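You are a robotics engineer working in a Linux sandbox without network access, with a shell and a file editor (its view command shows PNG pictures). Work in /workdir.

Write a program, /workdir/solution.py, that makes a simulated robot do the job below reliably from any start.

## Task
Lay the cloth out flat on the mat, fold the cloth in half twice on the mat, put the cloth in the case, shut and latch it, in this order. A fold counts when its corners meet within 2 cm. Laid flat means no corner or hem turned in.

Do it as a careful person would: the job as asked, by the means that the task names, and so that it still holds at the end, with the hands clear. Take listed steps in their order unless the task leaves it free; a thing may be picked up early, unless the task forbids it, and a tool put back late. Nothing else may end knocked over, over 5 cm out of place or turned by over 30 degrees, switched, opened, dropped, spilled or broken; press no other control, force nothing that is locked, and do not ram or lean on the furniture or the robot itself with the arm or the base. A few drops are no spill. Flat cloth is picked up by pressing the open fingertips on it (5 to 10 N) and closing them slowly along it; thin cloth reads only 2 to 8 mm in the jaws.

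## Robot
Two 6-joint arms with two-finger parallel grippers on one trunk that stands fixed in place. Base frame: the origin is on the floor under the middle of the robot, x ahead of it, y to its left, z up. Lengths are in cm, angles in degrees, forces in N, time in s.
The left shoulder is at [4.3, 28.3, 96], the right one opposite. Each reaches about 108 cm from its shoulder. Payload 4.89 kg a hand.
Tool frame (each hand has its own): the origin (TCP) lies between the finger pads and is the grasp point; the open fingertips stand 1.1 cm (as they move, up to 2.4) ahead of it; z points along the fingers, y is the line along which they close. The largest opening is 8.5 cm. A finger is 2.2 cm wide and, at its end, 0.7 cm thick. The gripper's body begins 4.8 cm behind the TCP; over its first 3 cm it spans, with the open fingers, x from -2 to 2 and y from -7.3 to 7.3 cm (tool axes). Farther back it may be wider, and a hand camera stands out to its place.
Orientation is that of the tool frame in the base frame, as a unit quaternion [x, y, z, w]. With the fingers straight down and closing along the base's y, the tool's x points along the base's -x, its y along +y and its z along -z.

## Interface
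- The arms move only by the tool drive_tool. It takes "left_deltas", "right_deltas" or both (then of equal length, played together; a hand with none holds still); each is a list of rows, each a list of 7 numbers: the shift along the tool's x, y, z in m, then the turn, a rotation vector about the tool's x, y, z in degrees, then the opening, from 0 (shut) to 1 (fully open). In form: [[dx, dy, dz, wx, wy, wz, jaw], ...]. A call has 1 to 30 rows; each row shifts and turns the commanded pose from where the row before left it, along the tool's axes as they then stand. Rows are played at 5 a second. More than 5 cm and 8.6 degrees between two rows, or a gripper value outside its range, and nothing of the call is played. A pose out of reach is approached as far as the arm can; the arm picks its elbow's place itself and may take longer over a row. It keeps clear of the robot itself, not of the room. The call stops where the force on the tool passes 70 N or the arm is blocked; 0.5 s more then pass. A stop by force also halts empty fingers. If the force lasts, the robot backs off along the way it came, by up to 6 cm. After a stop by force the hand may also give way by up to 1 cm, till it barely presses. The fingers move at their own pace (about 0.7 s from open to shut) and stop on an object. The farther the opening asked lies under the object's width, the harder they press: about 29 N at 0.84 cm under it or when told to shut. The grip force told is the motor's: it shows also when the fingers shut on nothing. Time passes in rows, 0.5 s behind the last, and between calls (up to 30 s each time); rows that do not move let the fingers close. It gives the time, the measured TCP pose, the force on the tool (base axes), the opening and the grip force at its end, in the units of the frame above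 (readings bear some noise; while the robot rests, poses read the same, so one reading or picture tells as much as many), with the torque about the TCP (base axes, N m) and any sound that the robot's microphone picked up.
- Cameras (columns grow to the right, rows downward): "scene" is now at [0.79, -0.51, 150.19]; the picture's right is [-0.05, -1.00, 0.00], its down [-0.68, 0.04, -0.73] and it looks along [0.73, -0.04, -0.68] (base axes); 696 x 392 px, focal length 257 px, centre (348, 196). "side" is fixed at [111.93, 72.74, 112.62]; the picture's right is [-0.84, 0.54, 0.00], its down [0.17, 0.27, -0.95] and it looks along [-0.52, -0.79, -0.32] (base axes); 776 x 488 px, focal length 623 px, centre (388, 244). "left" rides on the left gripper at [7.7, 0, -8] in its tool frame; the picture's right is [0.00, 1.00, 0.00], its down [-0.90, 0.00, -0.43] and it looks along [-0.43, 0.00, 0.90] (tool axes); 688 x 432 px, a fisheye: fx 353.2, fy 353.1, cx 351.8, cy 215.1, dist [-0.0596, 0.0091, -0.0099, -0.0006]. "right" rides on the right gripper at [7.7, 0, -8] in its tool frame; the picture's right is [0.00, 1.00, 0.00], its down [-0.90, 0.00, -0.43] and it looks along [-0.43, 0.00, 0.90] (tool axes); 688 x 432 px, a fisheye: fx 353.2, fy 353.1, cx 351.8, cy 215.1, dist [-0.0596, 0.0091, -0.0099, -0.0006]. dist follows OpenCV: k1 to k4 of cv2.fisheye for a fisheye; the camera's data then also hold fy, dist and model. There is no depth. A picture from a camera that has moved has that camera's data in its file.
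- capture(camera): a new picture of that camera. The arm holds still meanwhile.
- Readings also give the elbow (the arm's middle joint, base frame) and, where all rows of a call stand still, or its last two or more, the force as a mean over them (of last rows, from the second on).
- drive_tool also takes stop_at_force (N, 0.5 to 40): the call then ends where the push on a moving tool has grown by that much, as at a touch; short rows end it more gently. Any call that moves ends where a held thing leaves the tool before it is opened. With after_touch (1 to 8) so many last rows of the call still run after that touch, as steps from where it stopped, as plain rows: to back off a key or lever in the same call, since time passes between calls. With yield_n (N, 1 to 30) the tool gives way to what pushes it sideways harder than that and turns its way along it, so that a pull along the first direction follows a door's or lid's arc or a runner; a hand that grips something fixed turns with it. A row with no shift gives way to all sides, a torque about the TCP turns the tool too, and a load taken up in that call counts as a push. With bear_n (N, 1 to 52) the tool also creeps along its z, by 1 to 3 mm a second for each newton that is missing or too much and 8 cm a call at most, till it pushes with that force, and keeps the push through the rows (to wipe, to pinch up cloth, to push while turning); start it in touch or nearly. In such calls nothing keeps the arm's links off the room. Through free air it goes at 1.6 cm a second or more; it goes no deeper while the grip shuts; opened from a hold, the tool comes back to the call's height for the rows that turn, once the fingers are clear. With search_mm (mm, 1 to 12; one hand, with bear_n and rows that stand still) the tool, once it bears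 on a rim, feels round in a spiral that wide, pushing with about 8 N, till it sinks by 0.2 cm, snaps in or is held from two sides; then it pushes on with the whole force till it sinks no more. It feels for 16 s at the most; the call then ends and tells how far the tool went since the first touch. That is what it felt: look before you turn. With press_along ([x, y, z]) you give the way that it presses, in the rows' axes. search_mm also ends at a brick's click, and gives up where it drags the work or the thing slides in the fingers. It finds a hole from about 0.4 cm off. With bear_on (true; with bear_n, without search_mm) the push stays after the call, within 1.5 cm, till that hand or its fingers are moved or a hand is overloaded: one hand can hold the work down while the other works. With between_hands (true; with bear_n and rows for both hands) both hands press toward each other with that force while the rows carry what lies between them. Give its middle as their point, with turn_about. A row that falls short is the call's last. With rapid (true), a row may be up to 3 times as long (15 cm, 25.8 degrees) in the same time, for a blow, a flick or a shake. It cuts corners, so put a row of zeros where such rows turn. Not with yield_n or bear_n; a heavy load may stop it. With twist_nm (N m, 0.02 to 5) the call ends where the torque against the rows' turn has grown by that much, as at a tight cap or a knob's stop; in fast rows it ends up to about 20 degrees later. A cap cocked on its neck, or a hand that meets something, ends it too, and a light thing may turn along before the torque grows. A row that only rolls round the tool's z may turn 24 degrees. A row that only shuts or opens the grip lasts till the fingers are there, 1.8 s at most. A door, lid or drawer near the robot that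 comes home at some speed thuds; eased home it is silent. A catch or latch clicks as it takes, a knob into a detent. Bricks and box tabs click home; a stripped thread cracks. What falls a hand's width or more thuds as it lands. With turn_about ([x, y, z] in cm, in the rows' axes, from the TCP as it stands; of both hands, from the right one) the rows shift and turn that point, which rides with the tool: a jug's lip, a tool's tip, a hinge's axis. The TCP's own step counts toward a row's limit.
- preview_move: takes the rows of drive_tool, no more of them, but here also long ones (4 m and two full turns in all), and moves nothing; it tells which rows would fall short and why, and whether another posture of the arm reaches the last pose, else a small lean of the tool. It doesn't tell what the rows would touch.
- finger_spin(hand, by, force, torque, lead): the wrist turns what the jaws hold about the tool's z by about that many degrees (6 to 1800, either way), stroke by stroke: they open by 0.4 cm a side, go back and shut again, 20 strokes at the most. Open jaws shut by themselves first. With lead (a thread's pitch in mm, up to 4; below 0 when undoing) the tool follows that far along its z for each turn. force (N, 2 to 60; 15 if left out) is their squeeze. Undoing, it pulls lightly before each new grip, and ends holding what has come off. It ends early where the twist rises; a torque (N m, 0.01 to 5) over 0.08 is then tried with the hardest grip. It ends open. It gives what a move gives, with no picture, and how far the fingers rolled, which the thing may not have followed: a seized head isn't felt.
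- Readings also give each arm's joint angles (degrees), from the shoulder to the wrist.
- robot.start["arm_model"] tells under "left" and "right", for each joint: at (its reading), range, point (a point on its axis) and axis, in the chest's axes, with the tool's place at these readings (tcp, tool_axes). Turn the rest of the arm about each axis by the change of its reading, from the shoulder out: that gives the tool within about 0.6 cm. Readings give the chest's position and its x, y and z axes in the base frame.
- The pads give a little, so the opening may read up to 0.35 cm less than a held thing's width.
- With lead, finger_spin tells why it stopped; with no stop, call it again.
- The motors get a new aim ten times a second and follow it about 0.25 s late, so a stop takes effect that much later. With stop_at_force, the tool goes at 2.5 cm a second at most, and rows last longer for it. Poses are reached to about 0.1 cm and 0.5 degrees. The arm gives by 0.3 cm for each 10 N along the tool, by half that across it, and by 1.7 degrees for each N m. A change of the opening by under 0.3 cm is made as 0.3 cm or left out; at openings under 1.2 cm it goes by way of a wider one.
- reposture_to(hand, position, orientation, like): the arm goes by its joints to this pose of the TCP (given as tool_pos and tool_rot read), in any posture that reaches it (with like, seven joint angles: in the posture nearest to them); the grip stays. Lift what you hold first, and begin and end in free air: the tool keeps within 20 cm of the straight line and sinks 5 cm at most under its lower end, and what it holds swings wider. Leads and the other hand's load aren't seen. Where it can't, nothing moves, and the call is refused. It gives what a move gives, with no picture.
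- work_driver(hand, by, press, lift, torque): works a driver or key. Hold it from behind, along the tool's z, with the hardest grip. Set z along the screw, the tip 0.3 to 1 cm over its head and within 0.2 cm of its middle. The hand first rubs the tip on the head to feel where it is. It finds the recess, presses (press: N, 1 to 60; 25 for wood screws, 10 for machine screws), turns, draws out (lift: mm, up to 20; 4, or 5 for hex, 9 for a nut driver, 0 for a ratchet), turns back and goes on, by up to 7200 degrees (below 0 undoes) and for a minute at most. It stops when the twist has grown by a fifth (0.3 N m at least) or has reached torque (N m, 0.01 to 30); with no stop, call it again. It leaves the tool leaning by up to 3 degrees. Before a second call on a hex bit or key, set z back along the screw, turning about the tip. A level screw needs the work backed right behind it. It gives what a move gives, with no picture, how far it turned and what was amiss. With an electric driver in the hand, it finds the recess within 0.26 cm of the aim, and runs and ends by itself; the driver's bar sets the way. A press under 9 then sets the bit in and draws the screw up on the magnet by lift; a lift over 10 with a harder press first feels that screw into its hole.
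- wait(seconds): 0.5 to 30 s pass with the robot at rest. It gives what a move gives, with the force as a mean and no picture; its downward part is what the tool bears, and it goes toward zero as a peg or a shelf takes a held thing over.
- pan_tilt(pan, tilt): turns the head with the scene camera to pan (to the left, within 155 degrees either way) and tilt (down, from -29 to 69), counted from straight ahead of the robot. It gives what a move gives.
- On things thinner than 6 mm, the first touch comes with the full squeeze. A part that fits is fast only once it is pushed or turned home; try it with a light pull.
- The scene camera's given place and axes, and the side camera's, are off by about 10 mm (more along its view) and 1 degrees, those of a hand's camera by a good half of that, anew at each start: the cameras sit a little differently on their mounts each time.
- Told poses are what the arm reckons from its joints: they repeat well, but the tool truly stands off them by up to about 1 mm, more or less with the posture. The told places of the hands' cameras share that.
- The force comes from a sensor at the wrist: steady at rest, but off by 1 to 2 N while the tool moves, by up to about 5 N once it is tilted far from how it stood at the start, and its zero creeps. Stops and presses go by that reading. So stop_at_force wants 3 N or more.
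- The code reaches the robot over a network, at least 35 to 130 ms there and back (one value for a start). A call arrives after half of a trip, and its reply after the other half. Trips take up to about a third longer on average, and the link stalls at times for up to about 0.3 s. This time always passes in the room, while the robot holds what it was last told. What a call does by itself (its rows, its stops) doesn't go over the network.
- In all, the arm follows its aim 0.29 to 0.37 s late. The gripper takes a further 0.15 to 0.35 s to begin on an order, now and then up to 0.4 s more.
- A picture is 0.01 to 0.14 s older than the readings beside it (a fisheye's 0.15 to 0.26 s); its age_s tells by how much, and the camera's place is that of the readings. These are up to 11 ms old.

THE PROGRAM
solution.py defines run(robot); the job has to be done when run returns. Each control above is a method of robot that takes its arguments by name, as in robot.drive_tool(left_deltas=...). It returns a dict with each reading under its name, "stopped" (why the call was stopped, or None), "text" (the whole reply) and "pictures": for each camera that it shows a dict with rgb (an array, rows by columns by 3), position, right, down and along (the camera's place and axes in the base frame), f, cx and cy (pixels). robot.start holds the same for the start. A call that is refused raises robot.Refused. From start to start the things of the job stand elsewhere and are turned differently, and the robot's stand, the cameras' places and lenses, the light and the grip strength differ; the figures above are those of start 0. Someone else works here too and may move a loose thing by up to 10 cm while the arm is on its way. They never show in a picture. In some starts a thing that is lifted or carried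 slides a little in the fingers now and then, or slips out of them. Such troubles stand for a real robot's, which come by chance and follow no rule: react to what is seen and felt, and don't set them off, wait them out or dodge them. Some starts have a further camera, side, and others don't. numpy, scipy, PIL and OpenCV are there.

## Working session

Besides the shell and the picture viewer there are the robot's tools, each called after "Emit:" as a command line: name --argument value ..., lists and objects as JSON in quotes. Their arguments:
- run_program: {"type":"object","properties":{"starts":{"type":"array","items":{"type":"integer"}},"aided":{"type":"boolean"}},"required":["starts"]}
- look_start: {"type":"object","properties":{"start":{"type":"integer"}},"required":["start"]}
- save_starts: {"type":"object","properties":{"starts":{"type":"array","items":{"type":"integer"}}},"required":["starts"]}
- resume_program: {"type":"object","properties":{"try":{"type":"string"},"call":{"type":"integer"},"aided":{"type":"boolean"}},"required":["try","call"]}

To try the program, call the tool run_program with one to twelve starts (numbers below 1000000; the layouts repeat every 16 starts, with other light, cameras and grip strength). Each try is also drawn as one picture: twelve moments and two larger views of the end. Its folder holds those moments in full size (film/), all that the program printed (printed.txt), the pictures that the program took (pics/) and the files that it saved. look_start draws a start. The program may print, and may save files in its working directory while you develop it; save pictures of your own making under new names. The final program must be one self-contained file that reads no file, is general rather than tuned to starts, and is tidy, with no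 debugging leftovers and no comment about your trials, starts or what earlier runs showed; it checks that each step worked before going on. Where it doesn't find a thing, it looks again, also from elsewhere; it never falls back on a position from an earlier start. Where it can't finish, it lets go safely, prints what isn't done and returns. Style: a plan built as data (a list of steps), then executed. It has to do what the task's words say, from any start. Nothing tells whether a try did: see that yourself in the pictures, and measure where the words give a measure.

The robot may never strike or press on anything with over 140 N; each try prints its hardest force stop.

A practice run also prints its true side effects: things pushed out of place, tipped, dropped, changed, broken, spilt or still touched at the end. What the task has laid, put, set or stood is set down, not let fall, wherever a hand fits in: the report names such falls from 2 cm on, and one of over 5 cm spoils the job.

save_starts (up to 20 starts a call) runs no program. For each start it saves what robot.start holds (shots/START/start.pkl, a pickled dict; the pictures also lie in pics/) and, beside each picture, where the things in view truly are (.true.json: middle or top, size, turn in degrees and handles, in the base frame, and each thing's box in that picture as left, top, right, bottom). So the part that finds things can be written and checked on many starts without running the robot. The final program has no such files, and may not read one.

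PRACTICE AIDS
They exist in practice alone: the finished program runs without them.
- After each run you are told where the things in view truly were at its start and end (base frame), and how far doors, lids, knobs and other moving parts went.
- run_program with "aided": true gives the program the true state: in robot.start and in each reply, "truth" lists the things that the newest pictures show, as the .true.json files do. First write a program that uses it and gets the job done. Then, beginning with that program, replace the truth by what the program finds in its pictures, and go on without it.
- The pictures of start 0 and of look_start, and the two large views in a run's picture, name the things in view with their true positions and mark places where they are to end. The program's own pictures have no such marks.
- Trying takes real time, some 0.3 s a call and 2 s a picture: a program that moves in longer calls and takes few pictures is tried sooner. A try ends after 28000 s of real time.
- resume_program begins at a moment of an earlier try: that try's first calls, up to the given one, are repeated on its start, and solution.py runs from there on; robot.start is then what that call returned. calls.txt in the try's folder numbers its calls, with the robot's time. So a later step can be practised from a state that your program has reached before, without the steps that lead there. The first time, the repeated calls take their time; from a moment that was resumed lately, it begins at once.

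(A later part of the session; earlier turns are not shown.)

```bash
cd /workdir; for s in 86 87 90 81 85 84 89 88; do echo == $s; awk '/STEP fold the cloth once/,/STEP put|TROUBLE/' runs/102_start$s/log.txt | grep "TRUE cloth \(pinched\|fold 1\|lifted\|turned\|down\|drawn\|released\|face\|hanging\|half laid\|laid\)\|halves\|TROUBLE\|folded?" | sed 's/TRUE cloth //; s/top.*=//; s/open.*//' | cut -c1-175; done | head -230
```

```text
== 86
[231 471s]   halves left 13.38 13.48 [0.   0.01]
[231 471s]   halves right 13.63 13.89 [-0.01 -0.2 ]
[235 487s] pinched [[92.4, 13.8, 76.4], [91.6, -12.7, 75.1], [68.1, -12.0, 74.3], [69.5, 15.6, 74.3]] [26.5 23.5 27.6 23.1 35.5 35.9] 
[238 487s]   halves after left [81.31 12.95] [array([12.2 , 12.65]), array([11.91, 12.66])]
[238 487s]   halves after right [ 80.1  -10.58] [array([12.17, 12.05]), array([12.07, 12.28])]
[239 491s] lifted [[82.4, 14.5, 76.7], [81.9, -11.9, 76.2], [80.4, -12.7, 76.0], [81.5, 14.6, 76.4]] [26.4  1.7 27.3  1.  27.3 26.5] 
[244 499s] fold 1 [[69.7, 13.5, 74.3], [69.8, -13.7, 74.3], [69.7, -14.0, 74.4], [69.9, 13.7, 74.3]] [27.2  0.3 27.7  0.3 27.5 27.4] 
[246 504s] lifted [[80.8, 13.4, 76.3], [81.0, -13.1, 76.2], [79.1, -13.9, 76.0], [80.1, 13.4, 76.3]] [26.5  2.1 27.3  0.7 27.4 26.5] 
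[248 508s] turned [[85.8, -4.5, 75.9], [59.3, -4.6, 75.7], [58.7, -2.4, 75.5], [86.0, -3.8, 75.9]] [26.5  2.3 27.3  0.7 27.2 26.7] 
[250 513s] down [[85.7, 0.2, 75.8], [58.9, 0.4, 74.9], [58.4, 0.6, 74.1], [86.0, 0.4, 75.0]] [26.8  1.  27.6  0.9 27.4 27.1] 
[252 515s] drawn [[82.7, 4.2, 75.8], [55.7, 4.8, 73.9], [55.7, 5.1, 72.4], [82.9, 4.3, 75.0]] [27.1  1.5 27.3  0.8 27.2 27.2] 
[254 519s] released [[82.6, 4.3, 75.8], [55.8, 4.9, 73.6], [56.3, 5.0, 71.9], [82.9, 4.4, 75.0]] [26.9  1.8 26.8  0.9 26.6 27.1] 
[266 543s] face [[82.3, 4.1, 75.7], [55.5, 5.0, 75.5], [55.5, 5.0, 75.4], [82.8, 4.3, 75.0]] [26.8  0.1 27.3  0.9 26.8 27.3] 
[270 550s] hanging [[64.6, -11.0, 77.4], [62.3, -10.7, 104.0], [62.2, -10.7, 104.3], [63.3, -11.0, 77.0]] [26.7  0.3 27.3  1.4 27.  27. ] 
[275 558s] half laid [[69.0, -12.8, 74.3], [78.3, -10.8, 85.8], [78.2, -10.8, 86.0], [68.8, -12.4, 74.3]] [14.9  0.2 15.1  0.4 15.  15. ] 
[279 567s] laid [[69.1, -12.8, 74.3], [69.4, -12.7, 75.4], [68.7, -12.8, 74.4], [68.3, -12.4, 74.3]] [1.1 1.2 0.6 0.9 0.4 1.6] 
[283 572s] folded? [0.2  0.54 0.58 0.27] gaps [0.2  0.22 0.23 0.83] out 0.22 area 0.269
[283 572s] TROUBLE the corners do not meet on the mat
[396 820s]   halves left 14.02 13.92 [-0.    0.13]
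[396 820s]   halves right 14.23 13.53 [ 0.  -0.1]
[400 839s] pinched [[91.0, -12.8, 75.1], [67.6, -13.1, 75.2], [67.5, 14.4, 74.3], [91.0, 13.6, 74.3]] [23.4 27.5 23.5 26.4 36.  35.5] 
[403 839s]   halves after left [79.07 12.15] [array([12.01, 11.86]), array([11.83, 12.2 ])]
[403 839s]   halves after right [ 79.31 -11.29] [array([11.96, 12.11]), array([12.63, 11.83])]
[404 843s] lifted [[80.5, -13.3, 76.4], [78.6, -13.0, 76.0], [79.1, 14.1, 76.3], [79.1, 13.1, 76.4]] [ 2.  27.1  1.  26.4 27.4 26.1] 
[409 851s] fold 1 [[69.8, -13.6, 74.3], [69.8, -13.4, 75.3], [69.5, 14.0, 74.6], [69.9, 13.8, 74.5]] [ 1.  27.4  0.5 27.4 27.6 27.2] 
[411 856s] lifted [[80.7, -13.5, 76.1], [78.9, -13.2, 75.9], [78.2, 14.0, 76.2], [80.1, 13.1, 76.3]] [ 1.8 27.2  2.1 26.6 27.6 26.3] 
[413 860s] turned [[58.7, -2.6, 75.8], [59.6, -0.1, 75.8], [86.4, -2.9, 75.7], [85.3, -2.7, 75.9]] [ 2.7 26.9  1.1 26.6 27.7 25.8] 
[415 864s] down [[58.8, 0.3, 74.7], [60.5, 2.3, 74.1], [86.5, 0.2, 74.3], [85.6, 0.1, 74.3]] [ 2.7 26.1  0.9 26.8 27.7 25.2] 
[417 867s] drawn [[55.8, 4.4, 73.5], [57.8, 5.6, 72.4], [83.6, 4.3, 74.3], [82.7, 4.2, 74.3]] [ 2.6 25.9  0.9 26.9 27.8 25. ] 
[419 871s] released [[55.8, 4.5, 73.4], [57.9, 5.6, 72.4], [83.6, 4.3, 74.3], [82.7, 4.2, 74.3]] [ 2.6 25.8  0.9 26.9 27.8 24.9] 
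[431 895s] face [[55.6, 4.6, 75.5], [57.4, 6.1, 74.6], [83.4, 4.3, 74.3], [82.5, 4.1, 74.3]] [ 2.5 26.1  0.9 26.9 27.8 25.2] 
[435 902s] hanging [[62.2, -10.4, 103.9], [61.6, -8.9, 102.2], [62.6, -11.1, 76.7], [62.1, -10.2, 77.0]] [ 2.3 25.6  1.1 26.9 27.2 25.2] 
[440 910s] half laid [[78.4, -10.6, 85.7], [78.6, -9.1, 83.9], [67.8, -10.7, 74.6], [68.1, -10.4, 74.4]] [ 2.4 14.3  0.5 15.3 15.3 14.2] 
[444 918s] laid [[68.2, -10.4, 76.3], [68.9, -9.2, 74.5], [67.7, -10.7, 74.4], [68.1, -10.4, 74.3]] [2.3 1.9 0.5 2.  2.  1.5] 
[448 924s] folded? [0.22 0.42 0.23 0.45] gaps [0.41 0.19 0.22 0.42] out 0.21 area 0.267
== 87
[207 436s]   halves left 13.81 13.81 [-0.   0.1]
[207 436s]   halves right 13.61 13.6 [ 0.   -0.21]
[211 453s] pinched [[67.7, -4.5, 74.3], [91.6, -5.3, 75.1], [92.0, -32.3, 74.3], [67.8, -32.3, 74.4]] [23.9 27.  24.2 27.8 36.9 36. ] 
[214 453s]   halves after left [79.75 -6.76] [array([12.12, 11.49]), array([12.01, 12.21])]
[214 453s]   halves after right [ 79.88 -30.4 ] [array([11.49, 11.92]), array([11.51, 11.91])]
[215 457s] lifted [[79.2, -4.4, 76.0], [82.4, -5.9, 76.8], [80.0, -32.1, 75.9], [79.0, -32.0, 76.1]] [ 3.6 26.3  1.  27.6 27.7 26.3] 
[220 465s] fold 1 [[69.6, -2.0, 74.4], [69.8, -2.4, 74.3], [69.8, -29.8, 74.3], [69.6, -29.8, 74.5]] [ 0.5 27.4  0.3 27.8 27.8 27.4] 
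[222 470s] lifted [[79.2, -1.9, 76.0], [81.2, -2.9, 76.4], [80.6, -29.7, 75.9], [79.8, -29.6, 76.0]] [ 2.3 26.8  0.8 27.7 27.8 26.7] 
[224 475s] turned [[86.7, -2.9, 75.6], [85.6, -4.2, 75.9], [59.0, -1.8, 75.3], [59.2, -1.3, 75.5]] [ 1.7 26.7  0.6 27.5 27.7 26.6] 
[226 479s] down [[86.3, 0.7, 74.5], [85.6, 0.4, 75.2], [58.5, 0.4, 74.1], [58.6, 1.6, 74.1]] [ 1.  27.1  1.2 27.7 27.8 27. ] 
[228 481s] drawn [[83.3, 4.7, 74.5], [82.6, 4.5, 75.2], [56.2, 4.6, 72.1], [56.3, 5.4, 72.2]] [ 1.  26.6  0.8 27.1 27.2 26.5] 
[230 486s] released [[83.4, 5.0, 74.5], [82.6, 4.8, 75.2], [56.4, 4.5, 72.2], [56.6, 5.3, 72.1]] [ 1.1 26.4  0.8 26.9 27.1 26.2] 
[242 509s] face [[83.2, 5.1, 74.5], [82.5, 5.0, 75.2], [55.8, 4.5, 75.5], [55.9, 5.3, 75.4]] [ 1.  26.7  0.8 27.3 27.4 26.6] 
[246 516s] hanging [[61.8, -18.5, 76.6], [63.6, -17.8, 77.3], [62.1, -18.7, 104.1], [62.1, -17.9, 104.2]] [ 2.1 26.9  0.8 27.6 27.5 26.9] 
[251 524s] half laid [[68.1, -17.3, 74.4], [68.6, -17.2, 74.3], [78.5, -18.7, 85.7], [78.4, -17.9, 85.8]] [ 0.5 15.2  0.8 15.4 15.4 15.1] 
[255 533s] laid [[68.1, -17.3, 74.3], [68.6, -17.2, 74.3], [68.5, -17.7, 74.6], [68.3, -17.0, 74.6]] [0.5 0.6 0.7 0.5 0.6 0.5] 
[259 538s] folded? [0.25 0.49 0.09 0.4 ] gaps [0.36 0.2  0.31 0.24] out 0.16 area 0.266
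[416 874s]   halves left 14.0 13.5 [-0.   0.1]
[416 874s]   halves right 13.7 13.8 [ 0.  -0.2]
[420 890s] pinched [[67.0, -4.7, 74.8], [67.4, -32.1, 74.3], [91.4, -31.9, 74.3], [90.8, -5.0, 74.3]] [27.4 24.  26.9 23.8 36.5 35.8] 
[423 890s]   halves after left [78.96 -6.47] [array([12.1, 11.7]), array([12.2, 12. ])]
[423 890s]   halves after right [ 79.38 -30.11] [array([11.9, 12. ]), array([11.8, 12.1])]
[424 895s] lifted [[79.3, -4.7, 75.9], [79.8, -31.7, 76.7], [79.9, -32.1, 76.2], [79.5, -5.5, 76.5]] [27.   0.6 26.6  1.  27.4 26.2] 
[429 903s] fold 1 [[69.7, -2.2, 75.0], [69.8, -29.6, 74.3], [70.0, -29.8, 74.3], [70.0, -2.5, 74.8]] [27.4  0.3 27.3  0.5 27.6 27.1] 
[431 908s] lifted [[78.6, -2.3, 76.0], [79.7, -29.3, 76.7], [79.8, -29.8, 76.2], [79.7, -2.9, 76.4]] [27.   0.7 26.9  1.3 27.5 26.4] 
[433 912s] turned [[86.2, -2.1, 75.6], [59.3, -2.0, 76.3], [59.0, -2.5, 75.6], [85.5, -2.9, 76.0]] [26.9  0.9 26.5  1.1 27.2 26.2] 
[435 916s] down [[85.8, 0.7, 74.1], [58.3, 2.7, 74.1], [58.3, 0.5, 74.1], [85.5, 0.4, 74.1]] [27.6  2.2 27.2  0.4 27.5 27.3] 
[437 919s] drawn [[82.7, 4.5, 74.1], [55.9, 6.8, 72.2], [56.1, 4.5, 71.9], [82.5, 4.3, 74.1]] [27.   2.3 26.5  0.3 26.7 26.8] 
[439 923s] released [[82.6, 4.5, 74.1], [56.1, 6.9, 71.9], [56.4, 4.7, 71.5], [82.5, 4.4, 74.1]] [26.7  2.3 26.2  0.1 26.3 26.6] 
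[451 946s] face [[82.3, 4.9, 74.1], [55.3, 7.2, 75.6], [55.4, 4.8, 75.6], [82.1, 4.8, 74.1]] [27.1  2.4 26.7  0.2 26.9 26.9] 
[455 954s] hanging [[62.0, -18.4, 77.5], [62.4, -15.7, 104.8], [62.3, -18.1, 104.4], [62.1, -17.5, 77.2]] [27.4  2.4 27.2  1.  26.9 27.7] 
[460 962s] half laid [[69.3, -15.6, 74.9], [78.2, -15.6, 86.5], [78.3, -18.1, 86.2], [69.4, -15.4, 74.8]] [14.6  2.5 14.7  0.2 14.7 14.6] 
[464 970s] laid [[69.3, -15.5, 74.9], [69.0, -12.9, 75.0], [69.4, -15.4, 75.0], [69.4, -15.4, 74.8]] [2.6 2.5 0.2 0.2 0.2 2.5] 
[468 976s] folded? [ 0.    0.77  0.52 -0.03] gaps [0.14 0.28 0.16 0.61] out 0.32 area 0.266
[468 976s] TROUBLE the corners do not meet on the mat
== 90
[255 555s]   halves left 14.19 13.41 [-0.   -0.08]
[255 555s]   halves right 14.09 13.91 [-0.   -0.01]
[259 571s] pinched [[96.4, -19.0, 74.3], [72.6, -18.2, 74.9], [72.5, 9.3, 74.3], [96.6, 8.2, 74.3]] [23.8 27.5 24.1 27.2 37.  35.7] 
[262 571s]   halves after left [84.55  6.61] [array([12.07, 11.76]), array([12.1 , 11.72])]
[262 571s]   halves after right [ 84.43 -16.43] [array([12.16, 11.96]), array([12.39, 12.41])]
[263 575s] lifted [[84.7, -19.0, 76.2], [83.4, -18.3, 76.4], [85.2, 9.1, 75.9], [85.3, 8.3, 76.1]] [ 1.5 27.5  0.8 27.3 28.1 26.7] 
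[268 583s] fold 1 [[75.0, -17.5, 74.5], [74.9, -16.7, 75.1], [74.5, 10.8, 74.4], [74.7, 10.2, 74.3]] [ 1.  27.5  0.6 27.7 28.3 26.9] 
[270 588s] lifted [[86.0, -17.5, 76.2], [84.6, -16.7, 76.3], [85.6, 10.7, 76.0], [85.6, 9.9, 76.0]] [ 1.6 27.4  0.8 27.4 28.2 26.6] 
[272 592s] turned [[63.5, 1.3, 75.4], [64.6, 4.3, 75.8], [91.7, 1.3, 75.8], [90.8, 1.3, 75.8]] [ 3.2 27.3  0.9 27.3 28.2 26.4] 
[274 596s] down [[62.9, 5.1, 73.9], [64.9, 7.6, 74.1], [90.9, 4.9, 74.3], [90.1, 4.9, 74.4]] [ 3.2 26.1  0.8 27.2 28.  25.3] 
[276 598s] drawn [[60.5, 9.5, 71.8], [62.7, 11.9, 71.7], [87.7, 9.0, 74.3], [87.0, 8.9, 74.4]] [ 3.3 25.3  0.7 26.6 27.3 24.6] 
[278 603s] released [[61.1, 9.9, 71.2], [63.4, 12.1, 71.4], [87.4, 8.9, 74.3], [86.7, 8.9, 74.4]] [ 3.2 24.4  0.7 25.8 26.5 23.7] 
[290 627s] face [[61.8, 9.8, 74.7], [63.3, 12.2, 73.9], [87.5, 8.9, 74.3], [86.7, 8.9, 74.4]] [ 2.9 24.4  0.8 24.9 25.7 23.6] 
[294 634s] hanging [[66.9, -11.2, 102.7], [66.5, -8.8, 101.3], [67.6, -9.9, 75.5], [68.1, -9.6, 75.3]] [ 2.8 25.8  0.6 27.5 27.2 26.1] 
[299 642s] half laid [[83.5, -11.2, 84.5], [83.7, -8.7, 83.0], [71.6, -10.9, 74.6], [71.7, -10.6, 74.5]] [ 2.9 14.9  0.3 15.5 15.5 14.8] 
[303 650s] laid [[72.7, -11.5, 74.6], [74.1, -9.1, 74.5], [71.5, -10.9, 74.5], [71.7, -10.7, 74.3]] [2.8 3.2 0.3 1.3 1.3 2.9] 
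[307 656s] folded? [0.35 0.51 0.33 0.78] gaps [0.14 0.3  0.18 0.8 ] out 0.15 area 0.272
[307 656s] TROUBLE the corners do not meet on the mat
== 81
[274 580s]   halves left 14.19 13.96 [ 0.   -0.09]
[274 580s]   halves right 14.28 13.76 [ 0.01 -0.2 ]
[278 598s] pinched [[90.5, 14.9, 74.3], [66.5, 13.6, 75.2], [67.8, -13.7, 74.3], [91.7, -12.2, 74.3]] [24.1 27.3 23.9 27.1 36.5 36.1] 
[281 598s]   halves after left [78.45 12.46] [array([12.52, 12.11]), array([12.58, 12.25])]
[281 598s]   halves after right [ 79.6 -11.2] [array([12.36, 12.62]), array([12.32, 12.37])]
[282 602s] lifted [[80.3, 14.3, 76.0], [79.2, 14.1, 76.1], [79.4, -12.9, 76.0], [79.4, -12.7, 76.3]] [ 1.1 27.   0.4 27.  27.2 26.8] 
[287 610s] fold 1 [[69.3, 13.6, 74.3], [69.5, 13.6, 75.3], [69.5, -13.7, 74.3], [70.3, -14.1, 74.3]] [ 1.  27.3  0.9 27.7 27.3 27.7] 
[289 615s] lifted [[80.5, 13.7, 75.9], [79.4, 13.4, 76.0], [79.4, -13.6, 76.0], [79.4, -13.2, 76.0]] [ 1.1 27.   0.4 26.9 27.3 26.6] 
[291 619s] turned [[86.2, -4.5, 75.6], [86.0, -3.5, 75.7], [59.1, -3.4, 75.4], [59.3, -3.4, 75.5]] [ 1.  26.9  0.2 26.9 27.1 26.7] 
[293 623s] down [[86.0, 0.0, 74.8], [86.4, 0.4, 74.3], [58.8, 0.3, 74.1], [58.7, 0.2, 74.2]] [ 0.8 27.6  0.2 27.3 27.2 27.7] 
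[295 626s] drawn [[82.9, 3.9, 74.8], [83.4, 4.0, 74.3], [55.9, 4.4, 73.3], [55.8, 4.2, 73.4]] [ 0.7 27.5  0.2 27.1 27.  27.6] 
[297 630s] released [[82.9, 3.8, 74.7], [83.4, 4.0, 74.3], [56.5, 4.4, 72.3], [56.2, 4.4, 72.5]] [ 0.7 27.   0.4 26.8 26.5 27.3] 
[309 653s] face [[82.7, 3.7, 74.8], [83.4, 4.0, 74.3], [56.4, 4.7, 74.8], [55.3, 5.0, 75.3]] [ 0.9 27.   1.2 27.4 26.3 28.1] 
[313 660s] hanging [[63.6, -14.0, 77.2], [62.0, -12.6, 76.5], [61.8, -10.9, 103.5], [62.1, -10.6, 104.4]] [ 2.2 27.1  1.  27.5 26.5 28. ] 
[318 668s] half laid [[68.2, -14.1, 74.3], [67.5, -12.6, 75.5], [78.3, -10.8, 84.8], [78.2, -10.5, 85.8]] [ 2.  14.4  1.  15.7 14.9 15. ] 
[322 676s] laid [[68.2, -14.1, 74.3], [67.4, -12.6, 75.7], [69.0, -13.9, 74.6], [68.5, -13.8, 74.6]] [2.2 2.3 0.5 0.5 0.9 2. ] 
[326 682s] folded? [0.41 0.5  0.95 0.02] gaps [0.49 0.15 0.26 1.02] out 0.25 area 0.27
[326 682s] TROUBLE the corners do not meet on the mat
== 85
[221 466s]   halves left 13.89 13.91 [-0.  0.]
[221 466s]   halves right 14.18 14.01 [ 0.   -0.03]
[225 483s] pinched [[72.8, -13.8, 74.6], [71.9, 13.9, 74.3], [96.2, 14.2, 74.3], [96.7, -12.5, 74.4]] [27.7 24.3 26.7 23.9 36.5 36.2] 
[228 483s]   halves after left [84.12 12.17] [array([12.32, 11.85]), array([12.11, 12.22])]
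[228 483s]   halves after right [ 84.69 -11.24] [array([12.25, 12.66]), array([12.29, 12.53])]
[229 487s] lifted [[84.8, -13.3, 75.7], [83.5, 14.1, 75.9], [85.4, 13.6, 75.8], [85.5, -12.5, 75.9]] [27.4  2.  26.1  1.1 26.9 26.7] 
[234 495s] fold 1 [[74.3, -13.8, 74.3], [74.4, 13.6, 74.4], [74.5, 13.5, 74.3], [74.5, -13.4, 74.3]] [27.4  0.2 26.9  0.4 27.3 27. ] 
[236 500s] lifted [[85.5, -13.9, 75.8], [84.5, 13.6, 75.9], [85.8, 13.3, 75.9], [86.3, -13.2, 76.0]] [27.5  1.3 26.5  1.1 27.2 26.9] 
[238 504s] turned [[63.9, 1.8, 75.3], [91.2, 1.4, 75.7], [90.5, -0.6, 75.9], [64.3, 0.5, 75.5]] [27.3  2.1 26.2  1.4 26.7 26.9] 
[240 508s] down [[63.5, 5.1, 74.1], [91.3, 4.9, 74.3], [90.8, 4.9, 74.4], [63.9, 5.0, 74.4]] [27.8  0.5 26.9  0.5 27.3 27.4] 
[242 511s] drawn [[60.7, 9.1, 73.3], [88.4, 9.0, 74.3], [87.9, 9.0, 74.4], [61.0, 9.0, 73.6]] [27.7  0.5 26.9  0.4 27.2 27.4] 
[244 515s] released [[61.1, 9.2, 72.5], [88.4, 9.1, 74.3], [87.8, 9.1, 74.4], [61.0, 9.2, 73.1]] [27.4  0.6 26.8  0.6 26.8 27.4] 
[256 539s] face [[60.6, 9.3, 75.3], [88.1, 9.1, 74.3], [87.6, 9.1, 74.4], [60.7, 9.5, 75.3]] [27.5  0.5 26.9  0.2 27.  27.4] 
[260 547s] hanging [[67.1, -11.4, 104.2], [66.2, -11.4, 76.6], [67.8, -10.8, 76.6], [67.1, -11.3, 103.8]] [27.6  1.7 27.2  0.4 27.6 27.2] 
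[265 555s] half laid [[83.2, -11.5, 85.9], [72.8, -11.0, 74.4], [72.9, -10.8, 74.3], [83.3, -11.3, 85.5]] [15.5  0.2 15.3  0.5 15.5 15.3] 
[269 563s] laid [[72.7, -11.6, 74.4], [72.5, -10.9, 74.4], [72.9, -10.8, 74.3], [73.3, -11.6, 74.8]] [0.7 0.4 1.  0.7 0.8 1.1] 
[273 568s] folded? [0.52 0.34 0.01 0.76] gaps [0.26 0.24 0.1  0.31] out 0.22 area 0.271
[420 898s]   halves left 14.29 14.16 [-0.    0.06]
[420 898s]   halves right 14.24 14.28 [ 0.   -0.04]
[424 914s] pinched [[95.5, 14.3, 75.0], [96.4, -12.8, 75.8], [72.6, -14.2, 74.3], [71.5, 13.4, 74.6]] [27.1 23.9 27.6 24.  36.6 36.2] 
[427 914s]   halves after left [83.64 11.71] [array([12.41, 12.23]), array([12.74, 12.37])]
[427 914s]   halves after right [ 84.7 -11.6] [array([12.25, 12.89]), array([12.53, 13.59])]
[428 918s] lifted [[83.9, 13.5, 75.8], [86.5, -13.1, 76.5], [83.0, -13.7, 75.8], [83.0, 13.7, 75.9]] [26.7  3.6 27.4  0.9 27.2 27. ] 
[433 926s] fold 1 [[74.6, 13.8, 74.3], [74.5, -13.5, 74.3], [74.4, -13.7, 74.3], [74.5, 13.8, 74.8]] [27.3  0.2 27.5  0.5 27.5 27.3] 
[435 931s] lifted [[84.6, 13.6, 75.8], [86.4, -13.5, 76.2], [84.0, -13.7, 75.7], [83.8, 13.7, 75.9]] [27.2  2.5 27.4  0.8 27.3 27.3] 
[437 936s] turned [[91.0, 2.4, 75.7], [64.1, -0.2, 75.9], [64.2, 3.9, 75.4], [91.2, 3.2, 75.7]] [27.   4.1 27.   0.8 26.8 27.3] 
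[439 940s] down [[90.9, 4.8, 75.0], [63.6, 5.1, 75.0], [63.7, 5.2, 74.1], [91.1, 4.9, 74.4]] [27.3  0.9 27.4  0.6 27.2 27.5] 
[441 942s] drawn [[87.9, 8.9, 75.2], [60.6, 9.2, 74.8], [60.7, 9.3, 73.4], [88.4, 9.1, 74.5]] [27.3  1.4 27.7  0.9 27.3 27.8] 
[443 946s] released [[87.9, 8.9, 75.3], [60.9, 9.1, 73.0], [61.2, 9.2, 72.6], [88.4, 9.1, 74.6]] [27.1  0.5 27.3  0.9 26.8 27.5] 
[455 970s] face [[87.4, 8.6, 75.2], [60.2, 9.6, 75.7], [60.8, 9.3, 75.3], [88.3, 9.1, 74.7]] [27.2  0.8 27.5  1.1 26.6 28.1] 
[459 978s] hanging [[66.7, -11.7, 77.1], [67.2, -10.9, 104.4], [67.0, -11.1, 103.9], [66.5, -11.2, 76.5]] [27.3  0.6 27.4  0.8 26.8 27.9] 
[464 986s] half laid [[74.3, -12.7, 74.3], [83.1, -10.8, 86.0], [83.2, -11.0, 85.5], [73.8, -12.3, 74.5]] [14.8  0.5 14.5  0.7 14.4 14.9] 
[468 994s] laid [[74.3, -12.7, 74.3], [71.2, -12.3, 75.4], [70.4, -12.3, 74.7], [70.2, -12.1, 74.3]] [3.3 1.1 0.5 4.1 3.9 1.5] 
[472 1000s] folded? [0.19 0.42 1.86 0.11] gaps [0.08 0.16 1.63 0.32] out 0.4 area 0.277
== 84
[197 389s]   halves left 13.92 13.73 [-0.    0.04]
[197 389s]   halves right 14.15 13.64 [ 0.01 -0.14]
[201 405s] pinched [[91.6, -13.4, 75.1], [90.5, 13.7, 74.3], [66.9, 14.1, 74.3], [67.8, -13.8, 74.3]] [27.1 23.6 27.9 23.8 37.  35.7] 
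[204 405s]   halves after left [78.99 11.83] [array([12.16, 11.85]), array([12.05, 11.79])]
[204 405s]   halves after right [ 79.7 -11.4] [array([12.28, 12.14]), array([12.23, 12.15])]
[205 409s] lifted [[81.9, -13.5, 76.5], [82.3, 12.5, 76.6], [79.9, 14.5, 76.3], [78.9, -13.3, 75.8]] [26.   3.1 27.8  3.1 28.1 26. ] 
[210 417s] fold 1 [[70.3, -14.4, 74.3], [70.0, 13.1, 74.3], [70.0, 14.4, 74.3], [69.6, -13.5, 74.7]] [27.5  1.3 27.9  1.2 28.8 26.6] 
[212 422s] lifted [[81.7, -13.6, 76.2], [80.5, 12.8, 75.8], [79.2, 14.4, 76.3], [79.4, -13.3, 75.7]] [26.4  2.1 27.7  2.4 28.1 26.1] 
[214 426s] turned [[58.5, -4.2, 75.6], [85.2, -4.1, 75.2], [86.9, -3.5, 75.8], [59.2, -1.0, 75.4]] [26.7  1.9 27.8  3.3 28.4 26.2] 
[216 430s] down [[58.3, 0.5, 74.6], [85.6, 0.4, 74.4], [86.7, 0.3, 74.3], [58.8, 1.1, 74.1]] [27.3  1.1 27.9  0.9 28.4 26.8] 
[218 433s] drawn [[55.3, 4.6, 73.5], [82.7, 4.4, 74.4], [83.9, 4.3, 74.3], [56.4, 5.0, 72.7]] [27.4  1.2 27.6  1.4 28.6 26.4] 
[220 437s] released [[55.4, 4.7, 73.4], [82.2, 3.9, 74.3], [83.9, 4.3, 74.3], [56.5, 5.0, 72.7]] [26.8  1.7 27.5  1.3 28.5 25.8] 
[232 461s] face [[55.2, 5.0, 75.8], [81.9, 3.7, 74.3], [83.5, 4.0, 74.3], [55.9, 5.0, 75.4]] [26.8  1.6 27.6  0.8 28.4 26.1] 
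[236 468s] hanging [[62.4, -10.6, 104.4], [62.8, -11.6, 77.1], [61.3, -11.9, 76.1], [62.2, -10.6, 103.9]] [27.3  1.8 27.8  0.5 28.4 26.8] 
[241 476s] half laid [[78.3, -10.6, 86.4], [68.9, -11.4, 74.3], [68.1, -11.6, 74.4], [78.4, -10.6, 85.8]] [15.3  0.8 15.4  0.6 15.8 14.9] 
[245 484s] laid [[68.2, -11.9, 75.1], [68.9, -11.4, 74.3], [68.1, -11.6, 74.3], [68.4, -11.8, 74.4]] [1.2 0.8 0.4 0.7 0.9 0.6] 
[249 490s] folded? [0.15 0.68 0.61 0.33] gaps [0.46 0.05 0.38 0.32] out 0.15 area 0.271
== 89
[463 967s]   halves left 14.2 13.8 [-0. -0.]
[463 967s]   halves right 14.1 14.0 [-0.  -0.1]
[467 984s] pinched [[91.0, -14.2, 74.3], [67.2, -13.4, 74.9], [67.0, 14.1, 74.5], [90.8, 12.8, 74.9]] [23.8 27.5 23.8 27.  37.1 35.3] 
[470 984s]   halves after left [78.96 11.55] [array([12.1, 12.2]), array([12. , 12.2])]
[470 984s]   halves after right [ 79.03 -11.81] [array([11.91, 12.2 ]), array([12.3, 12.4])]
[471 988s] lifted [[79.7, -14.1, 75.9], [77.8, -13.3, 76.0], [79.7, 14.1, 76.2], [81.8, 12.2, 76.8]] [ 2.1 27.5  2.9 26.4 28.2 25.8] 
[476 996s] fold 1 [[69.6, -13.9, 74.3], [70.0, -13.3, 75.0], [69.9, 14.3, 74.6], [70.2, 13.3, 74.3]] [ 1.  27.6  1.1 27.2 28.2 26.6] 
[478 1001s] lifted [[79.6, -14.1, 75.9], [78.9, -13.2, 75.9], [78.3, 14.3, 76.1], [81.2, 12.4, 76.2]] [ 1.1 27.5  3.5 26.5 28.4 25.7] 
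[480 1005s] turned [[58.4, -3.5, 75.4], [59.5, -1.5, 75.4], [86.8, -2.6, 75.7], [84.8, -4.0, 75.7]] [ 2.3 27.3  2.4 26.4 28.4 25.4] 
[482 1009s] down [[58.3, 0.1, 74.4], [59.1, 0.4, 74.1], [86.8, 0.3, 74.3], [85.2, 0.7, 75.4]] [ 0.9 27.7  2.  26.9 28.5 26.1] 
[484 1011s] drawn [[55.4, 4.3, 73.0], [56.7, 4.9, 72.5], [83.6, 4.2, 74.3], [82.1, 4.7, 75.4]] [ 1.5 27.   1.9 26.8 28.2 25.6] 
[486 1016s] released [[55.6, 4.6, 72.8], [56.8, 5.1, 72.4], [83.7, 4.6, 74.3], [81.9, 4.9, 75.5]] [ 1.4 27.   2.2 26.4 28.1 25.3] 
[498 1039s] face [[55.1, 5.3, 75.8], [55.8, 5.6, 75.4], [83.3, 4.4, 74.3], [81.6, 4.7, 75.4]] [ 0.9 27.5  2.  26.5 28.3 25.8] 
[502 1046s] hanging [[62.4, -10.5, 104.3], [62.2, -10.1, 103.9], [62.7, -11.2, 76.2], [64.1, -10.6, 77.6]] [ 0.6 27.7  2.1 26.8 28.1 26.4] 
[507 1054s] half laid [[78.2, -10.5, 86.2], [78.2, -10.1, 85.7], [67.6, -11.1, 74.4], [68.6, -10.8, 74.3]] [ 0.6 15.5  1.  15.3 15.9 14.9] 
[511 1063s] laid [[67.9, -11.4, 74.9], [67.9, -10.7, 74.4], [67.5, -11.0, 74.3], [68.6, -10.8, 74.3]] [0.9 0.5 1.1 1.1 0.8 0.7] 
[515 1069s] folded? [0.06 0.47 0.78 0.17] gaps [0.44 0.17 0.35 0.49] out 0.2 area 0.268
== 88
[354 739s]   halves left 13.49 13.72 [0.   0.04]
[354 739s]   halves right 13.74 13.6 [-0.01 -0.11]
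[358 756s] pinched [[90.7, -19.8, 74.5], [68.2, -17.1, 74.9], [68.8, 10.3, 74.3], [92.6, 7.6, 74.3]] [22.7 27.4 24.  27.5 37.2 34.7] 
[361 756s]   halves after left [80.61  6.61] [array([11.58, 11.75]), array([11.5 , 12.03])]
[361 756s] TROUBLE the cloth is no longer where it was
```

```bash
cd /workdir/dev; wc -l p*.py; cat p8_fold.py
```

```text
  187 p1_geometry.py
  102 p2_motion.py
  360 p3_vision.py
  132 p4_survey.py
  163 p5_shape.py
  269 p6_grips.py
  168 p7_spread.py
  242 p8_fold.py
  233 p9_case.py
 1856 total
# ---------------------------------------------------------------- folding and stowing

CREASE_INSET = 2.0             # from the cloth's side to the finger that pinches its middle line
PINCH_HELD = 1.85              # how much of each half a pinch takes into the jaws
END_INSETS = {"left": 1.6, "right": 2.4}    # from the strip's crease and hems to the fingers that take its end
END_HELD = 2.3                 # how far behind the strip's free end those fingers lay the other one
END_ASIDE = 1.65               # and how far from its hems the right ones do
STACK_HELD = 2.7               # how much of the folded cloth is in the jaws on its way to the case
TOW_LENGTH = 11.0              # from the towed corner to the point about which the folded cloth swings
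TOW_ANGLE = 50.0               # how far off its diagonal it is pulled while it is to turn
STACK_OVERHANG = 3.0           # how far it is towed over the table's edge


def fold_over(job):
    """Hang the cloth by the edge that is held, trail half of it onto the mat, and lay that edge on the free one."""
    mat, span, hem, y = job.mat, hand_span(job), near_line(job), middle_line(job) - 4
    far = hem + job.side - 1.5
    hang_abreast(job, (hem + 3, y, job.side + 1, 0), span)
    carry(job, abreast(job, [(hem - 4, y, job.side + 0.5, -15)], span), 10)
    DBG.photo(job); DBG.cloth("hanging"); DBG.log("hand z", job.hands.pose("left")[2])  #DBG
    carry(job, abreast(job, [(hem - 3, y, job.side - 1.5, -20), (hem + 9, y, job.side - 6, -20), (far - 5, y, 8, 0),
                             (far, y, 5, 0)], span), 10)
    carry(job, abreast(job, [(hem + 19, y, 8.5, 0), (hem + 13, y, 9.5, 8)], span), 9)

    views = job.eyes.look(*HANDS)
    lower = Shape(job, views, Grid(mat.place(hem, y), (14, 44), 0.1))
    ends = lower.quad()[[0, 3]]
    DBG.cloth("half laid"); DBG.log("ends", ends.ravel(), [job.hands.pose(h)[:3] for h in HANDS]); DBG.top("hemboth", lower.grid, mat.z + 0.2, views, ends)  #DBG
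    if abs(distance(*ends) - job.side / 2) > 2.2:
        raise Trouble("the free edge does not lie straight")
    along = unit(ends[0] - ends[1])
    inward = -across(along)
    middle = ends[1] + (END_ASIDE + span / 2) * along + END_HELD * inward
    carry(job, {hand: [hem_pose(job, hand, middle + SIDE[hand] * span / 2 * along + back * inward, height, lean, span, inward)
                       for back, height, lean in ((5, 6.5, 38), (1.2, 3.5, 48), (0, 1.5, 50))] for hand in HANDS}, 7)
    DBG.cloth("over"); DBG.log("hands", [job.hands.pose(h)[:3] for h in HANDS])  #DBG
    slip_off(job, -inward, *HANDS)
    DBG.photo(job); DBG.cloth("laid")  #DBG
    job.shape = look_at_cloth(job, middle + (job.side / 4 - END_HELD) * inward)


def halves(job, view_shape, point, ahead, length):
    """How far the cloth reaches from a point toward the near and the far hem, each about so far away."""
    return np.array([way @ (view_shape.edge_near(point + length * way, -way) - point) for way in (-ahead, ahead)])


def pinch_middle(job, shape):
    """Pinch the flat cloth at both ends of its middle line, so that both halves are equally long."""
    corners = shape.corners()
    ends = {"left": corners[:2].mean(axis=0), "right": corners[2:].mean(axis=0)}
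    along = unit(ends["left"] - ends["right"])
    ahead = -across(along)

    def grips_at(points):
        return {hand: Grip(job, hand, point, ahead, facing=90) for hand, point in points.items()}

    points = {hand: end - SIDE[hand] * CREASE_INSET * along for hand, end in ends.items()}
    for hand, close in look_closely(job, grips_at(points), 36).items():
        outward = SIDE[hand] * along
        point = close.edge_near(ends[hand], -outward) - CREASE_INSET * outward
        near, far = halves(job, close, point, ahead, job.side / 2)
        DBG.log("  halves", hand, round(near, 2), round(far, 2), point - points[hand]); DBG.top("middle", close.grid, job.mat.z, close.views, [point])  #DBG
        points[hand] = point + ((far - near) / 2 + 0.1) * ahead    # the near half will lie outside the bend
    grips = grips_at(points)
    close_grips(job, grips)
    DBG.cloth("pinched")  #DBG
    unequal = []
    for hand, view in zip(HANDS, job.eyes.look(*HANDS)):
        point = job.hands.pose(hand)[:2]
        close = Shape(job, [view], Grid(point, 36, 0.1))
        DBG.top("pinched", close.grid, job.mat.z, close.views, [point])  #DBG
        try: DBG.log("  halves after", hand, point, [halves(job, close, point + k * along, ahead, job.side / 2 - 2.3) for k in (-3 * SIDE[hand], 0)])  #DBG
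        except Trouble as t: DBG.log(t)  #DBG
        unequal.append(np.ptp(halves(job, close, point - 3 * SIDE[hand] * along, ahead, job.side / 2 - 2.3)))
    if min(map(job.hands.thickness, HANDS)) < 0.175 or max(unequal) > 0.85 + 0.04 * job.setbacks:
        put_back(job, grips)
        raise Trouble("the fingers did not take the cloth by its very middle")


def by_crease(job, *stations):
    """Routes for both hands on the crease, through stations (x, y, height, turn) over the mat."""
    span = hand_span(job)
    routes = {hand: [] for hand in HANDS}
    for x, y, height, turn in stations:
        line = heading(job.mat.yaw + 90 + turn)
        steps = {hand: pose(job.mat.place(x, y) + SIDE[hand] * span / 2 * line, job.mat.z + height, job.mat.yaw + 90 + turn)
                 for hand in HANDS}
        leans = [job.hands.arm[hand].within_reach(step, line) - step for hand, step in steps.items()]
        for hand in HANDS:
            routes[hand].append(steps[hand] + sum(leans))    # leaning alike keeps the wrists apart
    return routes


def fold_first(job):
    """Lift the cloth by its middle line, so that it hangs in half, and trail it onto the mat."""
    shape = current_shape(job)
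    pinch_middle(job, shape)
    (x, y), hem, drop = job.mat.local(shape.middle), near_line(job), job.side / 2 - PINCH_HELD
    line = middle_line(job) / 3
    carry(job, by_crease(job, (x, y, drop + 2, 0)), 8)
    DBG.cloth("lifted"); DBG.photo(job)  #DBG
    carry(job, by_crease(job, (hem - 5, line, drop + 1.5, 0)), 10)
    DBG.cloth("before comb"); DBG.photo(job)  #DBG
    carry(job, by_crease(job, (hem - 4.5, line, drop - 0.1, 0), (hem + 2, line, drop - 1.3, 0), (hem + 8, line, drop - 5, 0),
                         (hem + 13, line, 3, 0), (hem + 16, line, 0.8, 0)), 7)
    job.hands.wait(1.5)
    DBG.cloth("fold 1"); DBG.photo(job)  #DBG
    turn_strip(job)


def strip_line(job):
    """The y in the mat's axes at which the strip is laid end on, so that the left hand reaches its far end upright."""
    return np.interp(job.mat.place(job.brink, 0)[0], (58, 63), (11, 16)) - job.mat.centre[1]


def turn_strip(job):
    """Lift the strip by its crease, turn it end on with the better smoothed half below, and draw that end over the edge."""
    hands, drop = job.hands, job.side / 2 - PINCH_HELD
    x, y = job.mat.local((hands.pose("left") + hands.pose("right"))[:2] / 2)
    inner, outer = job.brink + 0.7 + job.side / 2, job.brink - OVERHANG + 0.2 + job.side / 2
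    line = strip_line(job) + job.side / 4 - PINCH_HELD
    lifted, hanging = np.array([x - 2, y, drop + 2, 0]), np.array([inner, line - drop - 7, drop + 1.5, -90])
    carry(job, by_crease(job, (x, y, 5, 0), lifted), 8)
    DBG.cloth("lifted"); DBG.photo(job)  #DBG
    carry(job, by_crease(job, *np.linspace(lifted, hanging, 7)[1:]), 10)
    DBG.cloth("turned"); DBG.photo(job)  #DBG
    carry(job, by_crease(job, (inner, line - drop - 3, drop - 1.3, -90), (inner, line - 7, 3, -90), (inner, line - 4, 0.8, -90)), 7)
    DBG.cloth("down"); DBG.photo(job)  #DBG
    carry(job, by_crease(job, (outer, line, 0.8, -90)), 5)
    DBG.cloth("drawn")  #DBG
    hands.go(by_crease(job, (outer, line + 1.2, 1.0, -90)), 3, dict.fromkeys(HANDS, 3.0))
    hands.go(by_crease(job, (outer, line + 4, 1.6, -90), (outer, line + 4.5, 8, -90)), 6)
    DBG.cloth("released"); DBG.photo(job)  #DBG
    job.rise(*HANDS)


def fold_second(job):
    """Fold the strip's near end onto the far one."""
    places = {hand: strip_line(job) + SIDE[hand] * (job.side / 4 - END_INSETS[hand]) for hand in HANDS}
    job.rest("right")
    job.travel({hand: at_height(route[0], job.mat.z + 12) for hand, route in at_brink(job, places, (7, 2, 5)).items()})
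    places, _ = view_overhang(job, places, END_INSETS)
    places["left"] = max(places["left"], places["right"] + 9.3)
    if not any(grip_overhang(job, places, 0.175) for _ in range(2)):
        raise Trouble("the fingers did not get hold of both layers")
    fold_over(job)
    DBG.store("folded", job, job.shape.views)  #DBG
    if corner_spread(job, job.shape, 3) > 1.9 or job.mat.overhang(job.shape.contour).max() > 0:
        raise Trouble("the corners do not meet on the mat")


def tow_to_brink(job, shape):
    """Tow the folded cloth round by its closed corner, till its first crease juts over the table's edge.

    It follows the hand like a trailer, and no layer shifts.  Give the y of that crease's middle.
    """
    hands, mat = job.hands, job.mat
    corners = shape.corners()
    inward = unit(corners[3] - corners[1])

    def straddle(corner):
        return {"right": Grip(job, "right", corner + 1.5 * inward, across(inward), 6.2, facing=45)}

    close = look_closely(job, straddle(corners[1]))["right"]
    if close.gaps(corners[1:2])[0] > 1.8 or close.tip_near(corners[1], 3.0) is None:
        raise Trouble("the cloth is no longer where it was")
    grips = straddle(corners[1])
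    if not close_grips(job, grips):
        put_back(job, grips)
        raise Trouble("the fingers did not get hold of the corner")
    point, route = grips["right"].point, []
    yaws, turn = np.linspace(grips["right"].yaw, mat.yaw + 140, 9, retstep=True)
    for yaw in yaws[1:]:
        point = point + heading(yaw - turn / 2 + TOW_ANGLE) * np.radians(turn) * TOW_LENGTH / heading(TOW_ANGLE)[1]
        route.append(pose(point, mat.z + 0.6, yaw))
    slant = mat.place(-1, 1) - mat.place(0, 0)    # pulled along its diagonal, it does not turn
    point = point + (mat.local(point)[0] - job.brink - 3) * slant
    carry(job, {"right": [*route, pose(point, mat.z + 0.6, mat.yaw + 136)]}, 6)
    crease = point + 1.1 * slant - job.side / 4 * across(heading(mat.yaw))
    close = Shape(job, job.eyes.look("right"), Grid(crease, 12, 0.1), mat.z + 0.3)
    x, y = mat.local(close.edge_near(crease, heading(mat.yaw)))
    rest = x - job.brink + STACK_OVERHANG
    DBG.top("crease", close.grid, mat.z + 0.3, close.views, [crease, mat.place(x, y)]); DBG.cloth("near brink"); DBG.log("rest", round(rest, 2))  #DBG
    carry(job, {"right": pose(point + rest * slant, mat.z + 0.6, mat.yaw + 136)}, 5)
    hands.play({"right": [hands.pose("right")] * 4}, {"right": [1.5, 3, 4.5, 6]})
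    hands.go({"right": shifted(hands.pose("right"), z=9)})
    DBG.cloth("towed"); DBG.photo(job)  #DBG
    return y + rest


def take_stack(job, y):
    """Take all layers of the folded cloth by the crease that juts over the table's edge, and let it hang."""
    places = {"right": y}
    job.hands.go({"right": at_height(at_brink(job, places, (7, 2, 5))["right"][0], job.mat.z + 10)})
    places, _ = view_overhang(job, places, {"right": job.side / 4})
    if not any(grip_overhang(job, places, height=0.5) for _ in range(2)):
        raise Trouble("the fingers did not get hold of the folded cloth")
    ahead = heading(job.mat.yaw)
    carry(job, {"right": [pose(job.mat.place(job.brink + x, places["right"]), job.mat.z + height, job.mat.yaw + 90, lean * ahead)
                          for x, height, lean in ((2, 6, 42), (7, 11, 15), (10, 16, 0))]}, 8)
    DBG.cloth("hanging"); DBG.photo(job)  #DBG


def lay_in_case(job):
    """Trail the hanging cloth over the far wall into the case, and wipe the held edge down."""
    hands = job.hands

    def inside(back, height, lean=0.0):
        tail = heading(job.case.yaw - 90)
        return pose(job.case.centre + back * tail, job.case.z + 0.4 + height, wrap(job.case.yaw - 180), lean * tail)

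    start = STACK_HELD + 0.6 - job.side / 4
    carry(job, {"right": [at_height(hands.pose("right"), job.safe_z - 6), at_height(inside(12, 0), job.safe_z - 6)]})
    if not case_is_in_place(job):
        find_case(job)
        carry(job, {"right": [at_height(inside(12, 0), job.safe_z)]})
    carry(job, {"right": [inside(12, 14.5, 5), inside(start + 6.5, 8.5, 15)]}, 7)
    DBG.photo(job); DBG.cloth("over the wall")  #DBG
    carry(job, {"right": [inside(start + 2, 5, 18), inside(start, 1.3, 14)]}, 6)
    DBG.photo(job); DBG.cloth("set down")  #DBG
    hands.go({"right": inside(start - 0.5, 1.5, 9)}, 3, {"right": 1.6})
    hands.go({"right": [inside(start - 1.5, 1.8, 0), inside(start - 1.5, 9)]}, 5)
    DBG.photo(job)  #DBG


def stow_cloth(job):
    """Put the folded cloth in the case."""
    shape = current_shape(job)
    job.rest("left")
    find_case(job)
    take_stack(job, tow_to_brink(job, shape))
    lay_in_case(job)
    case, views = job.case, []
    for turn in (180, 90):
        job.travel({"right": job.view_pose(case.centre, 30, wrap(case.yaw - turn))}, {"right": FULL_OPENING})
        views += job.eyes.look("right")
    shape = Shape(job, views, Grid(case.centre, 30, 0.12), case.z + 0.6)
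    DBG.cloth("stowed"); DBG.store("stowed", job, views); DBG.top("stowed", shape.grid, case.z + .6, shape.views, [], [case.box_corners()[[0, 2, 6, 4]]])  #DBG
    if shape.area < 0.15 * job.side ** 2 or outside_hull(shape.contour, case.box_corners()[:, :2]).max() > 0.5:
        raise Trouble("the cloth does not lie in the case")
    if corner_spread(job, shape, 1) > 2.5:
        raise Trouble("the cloth has come unfolded in the case")
```

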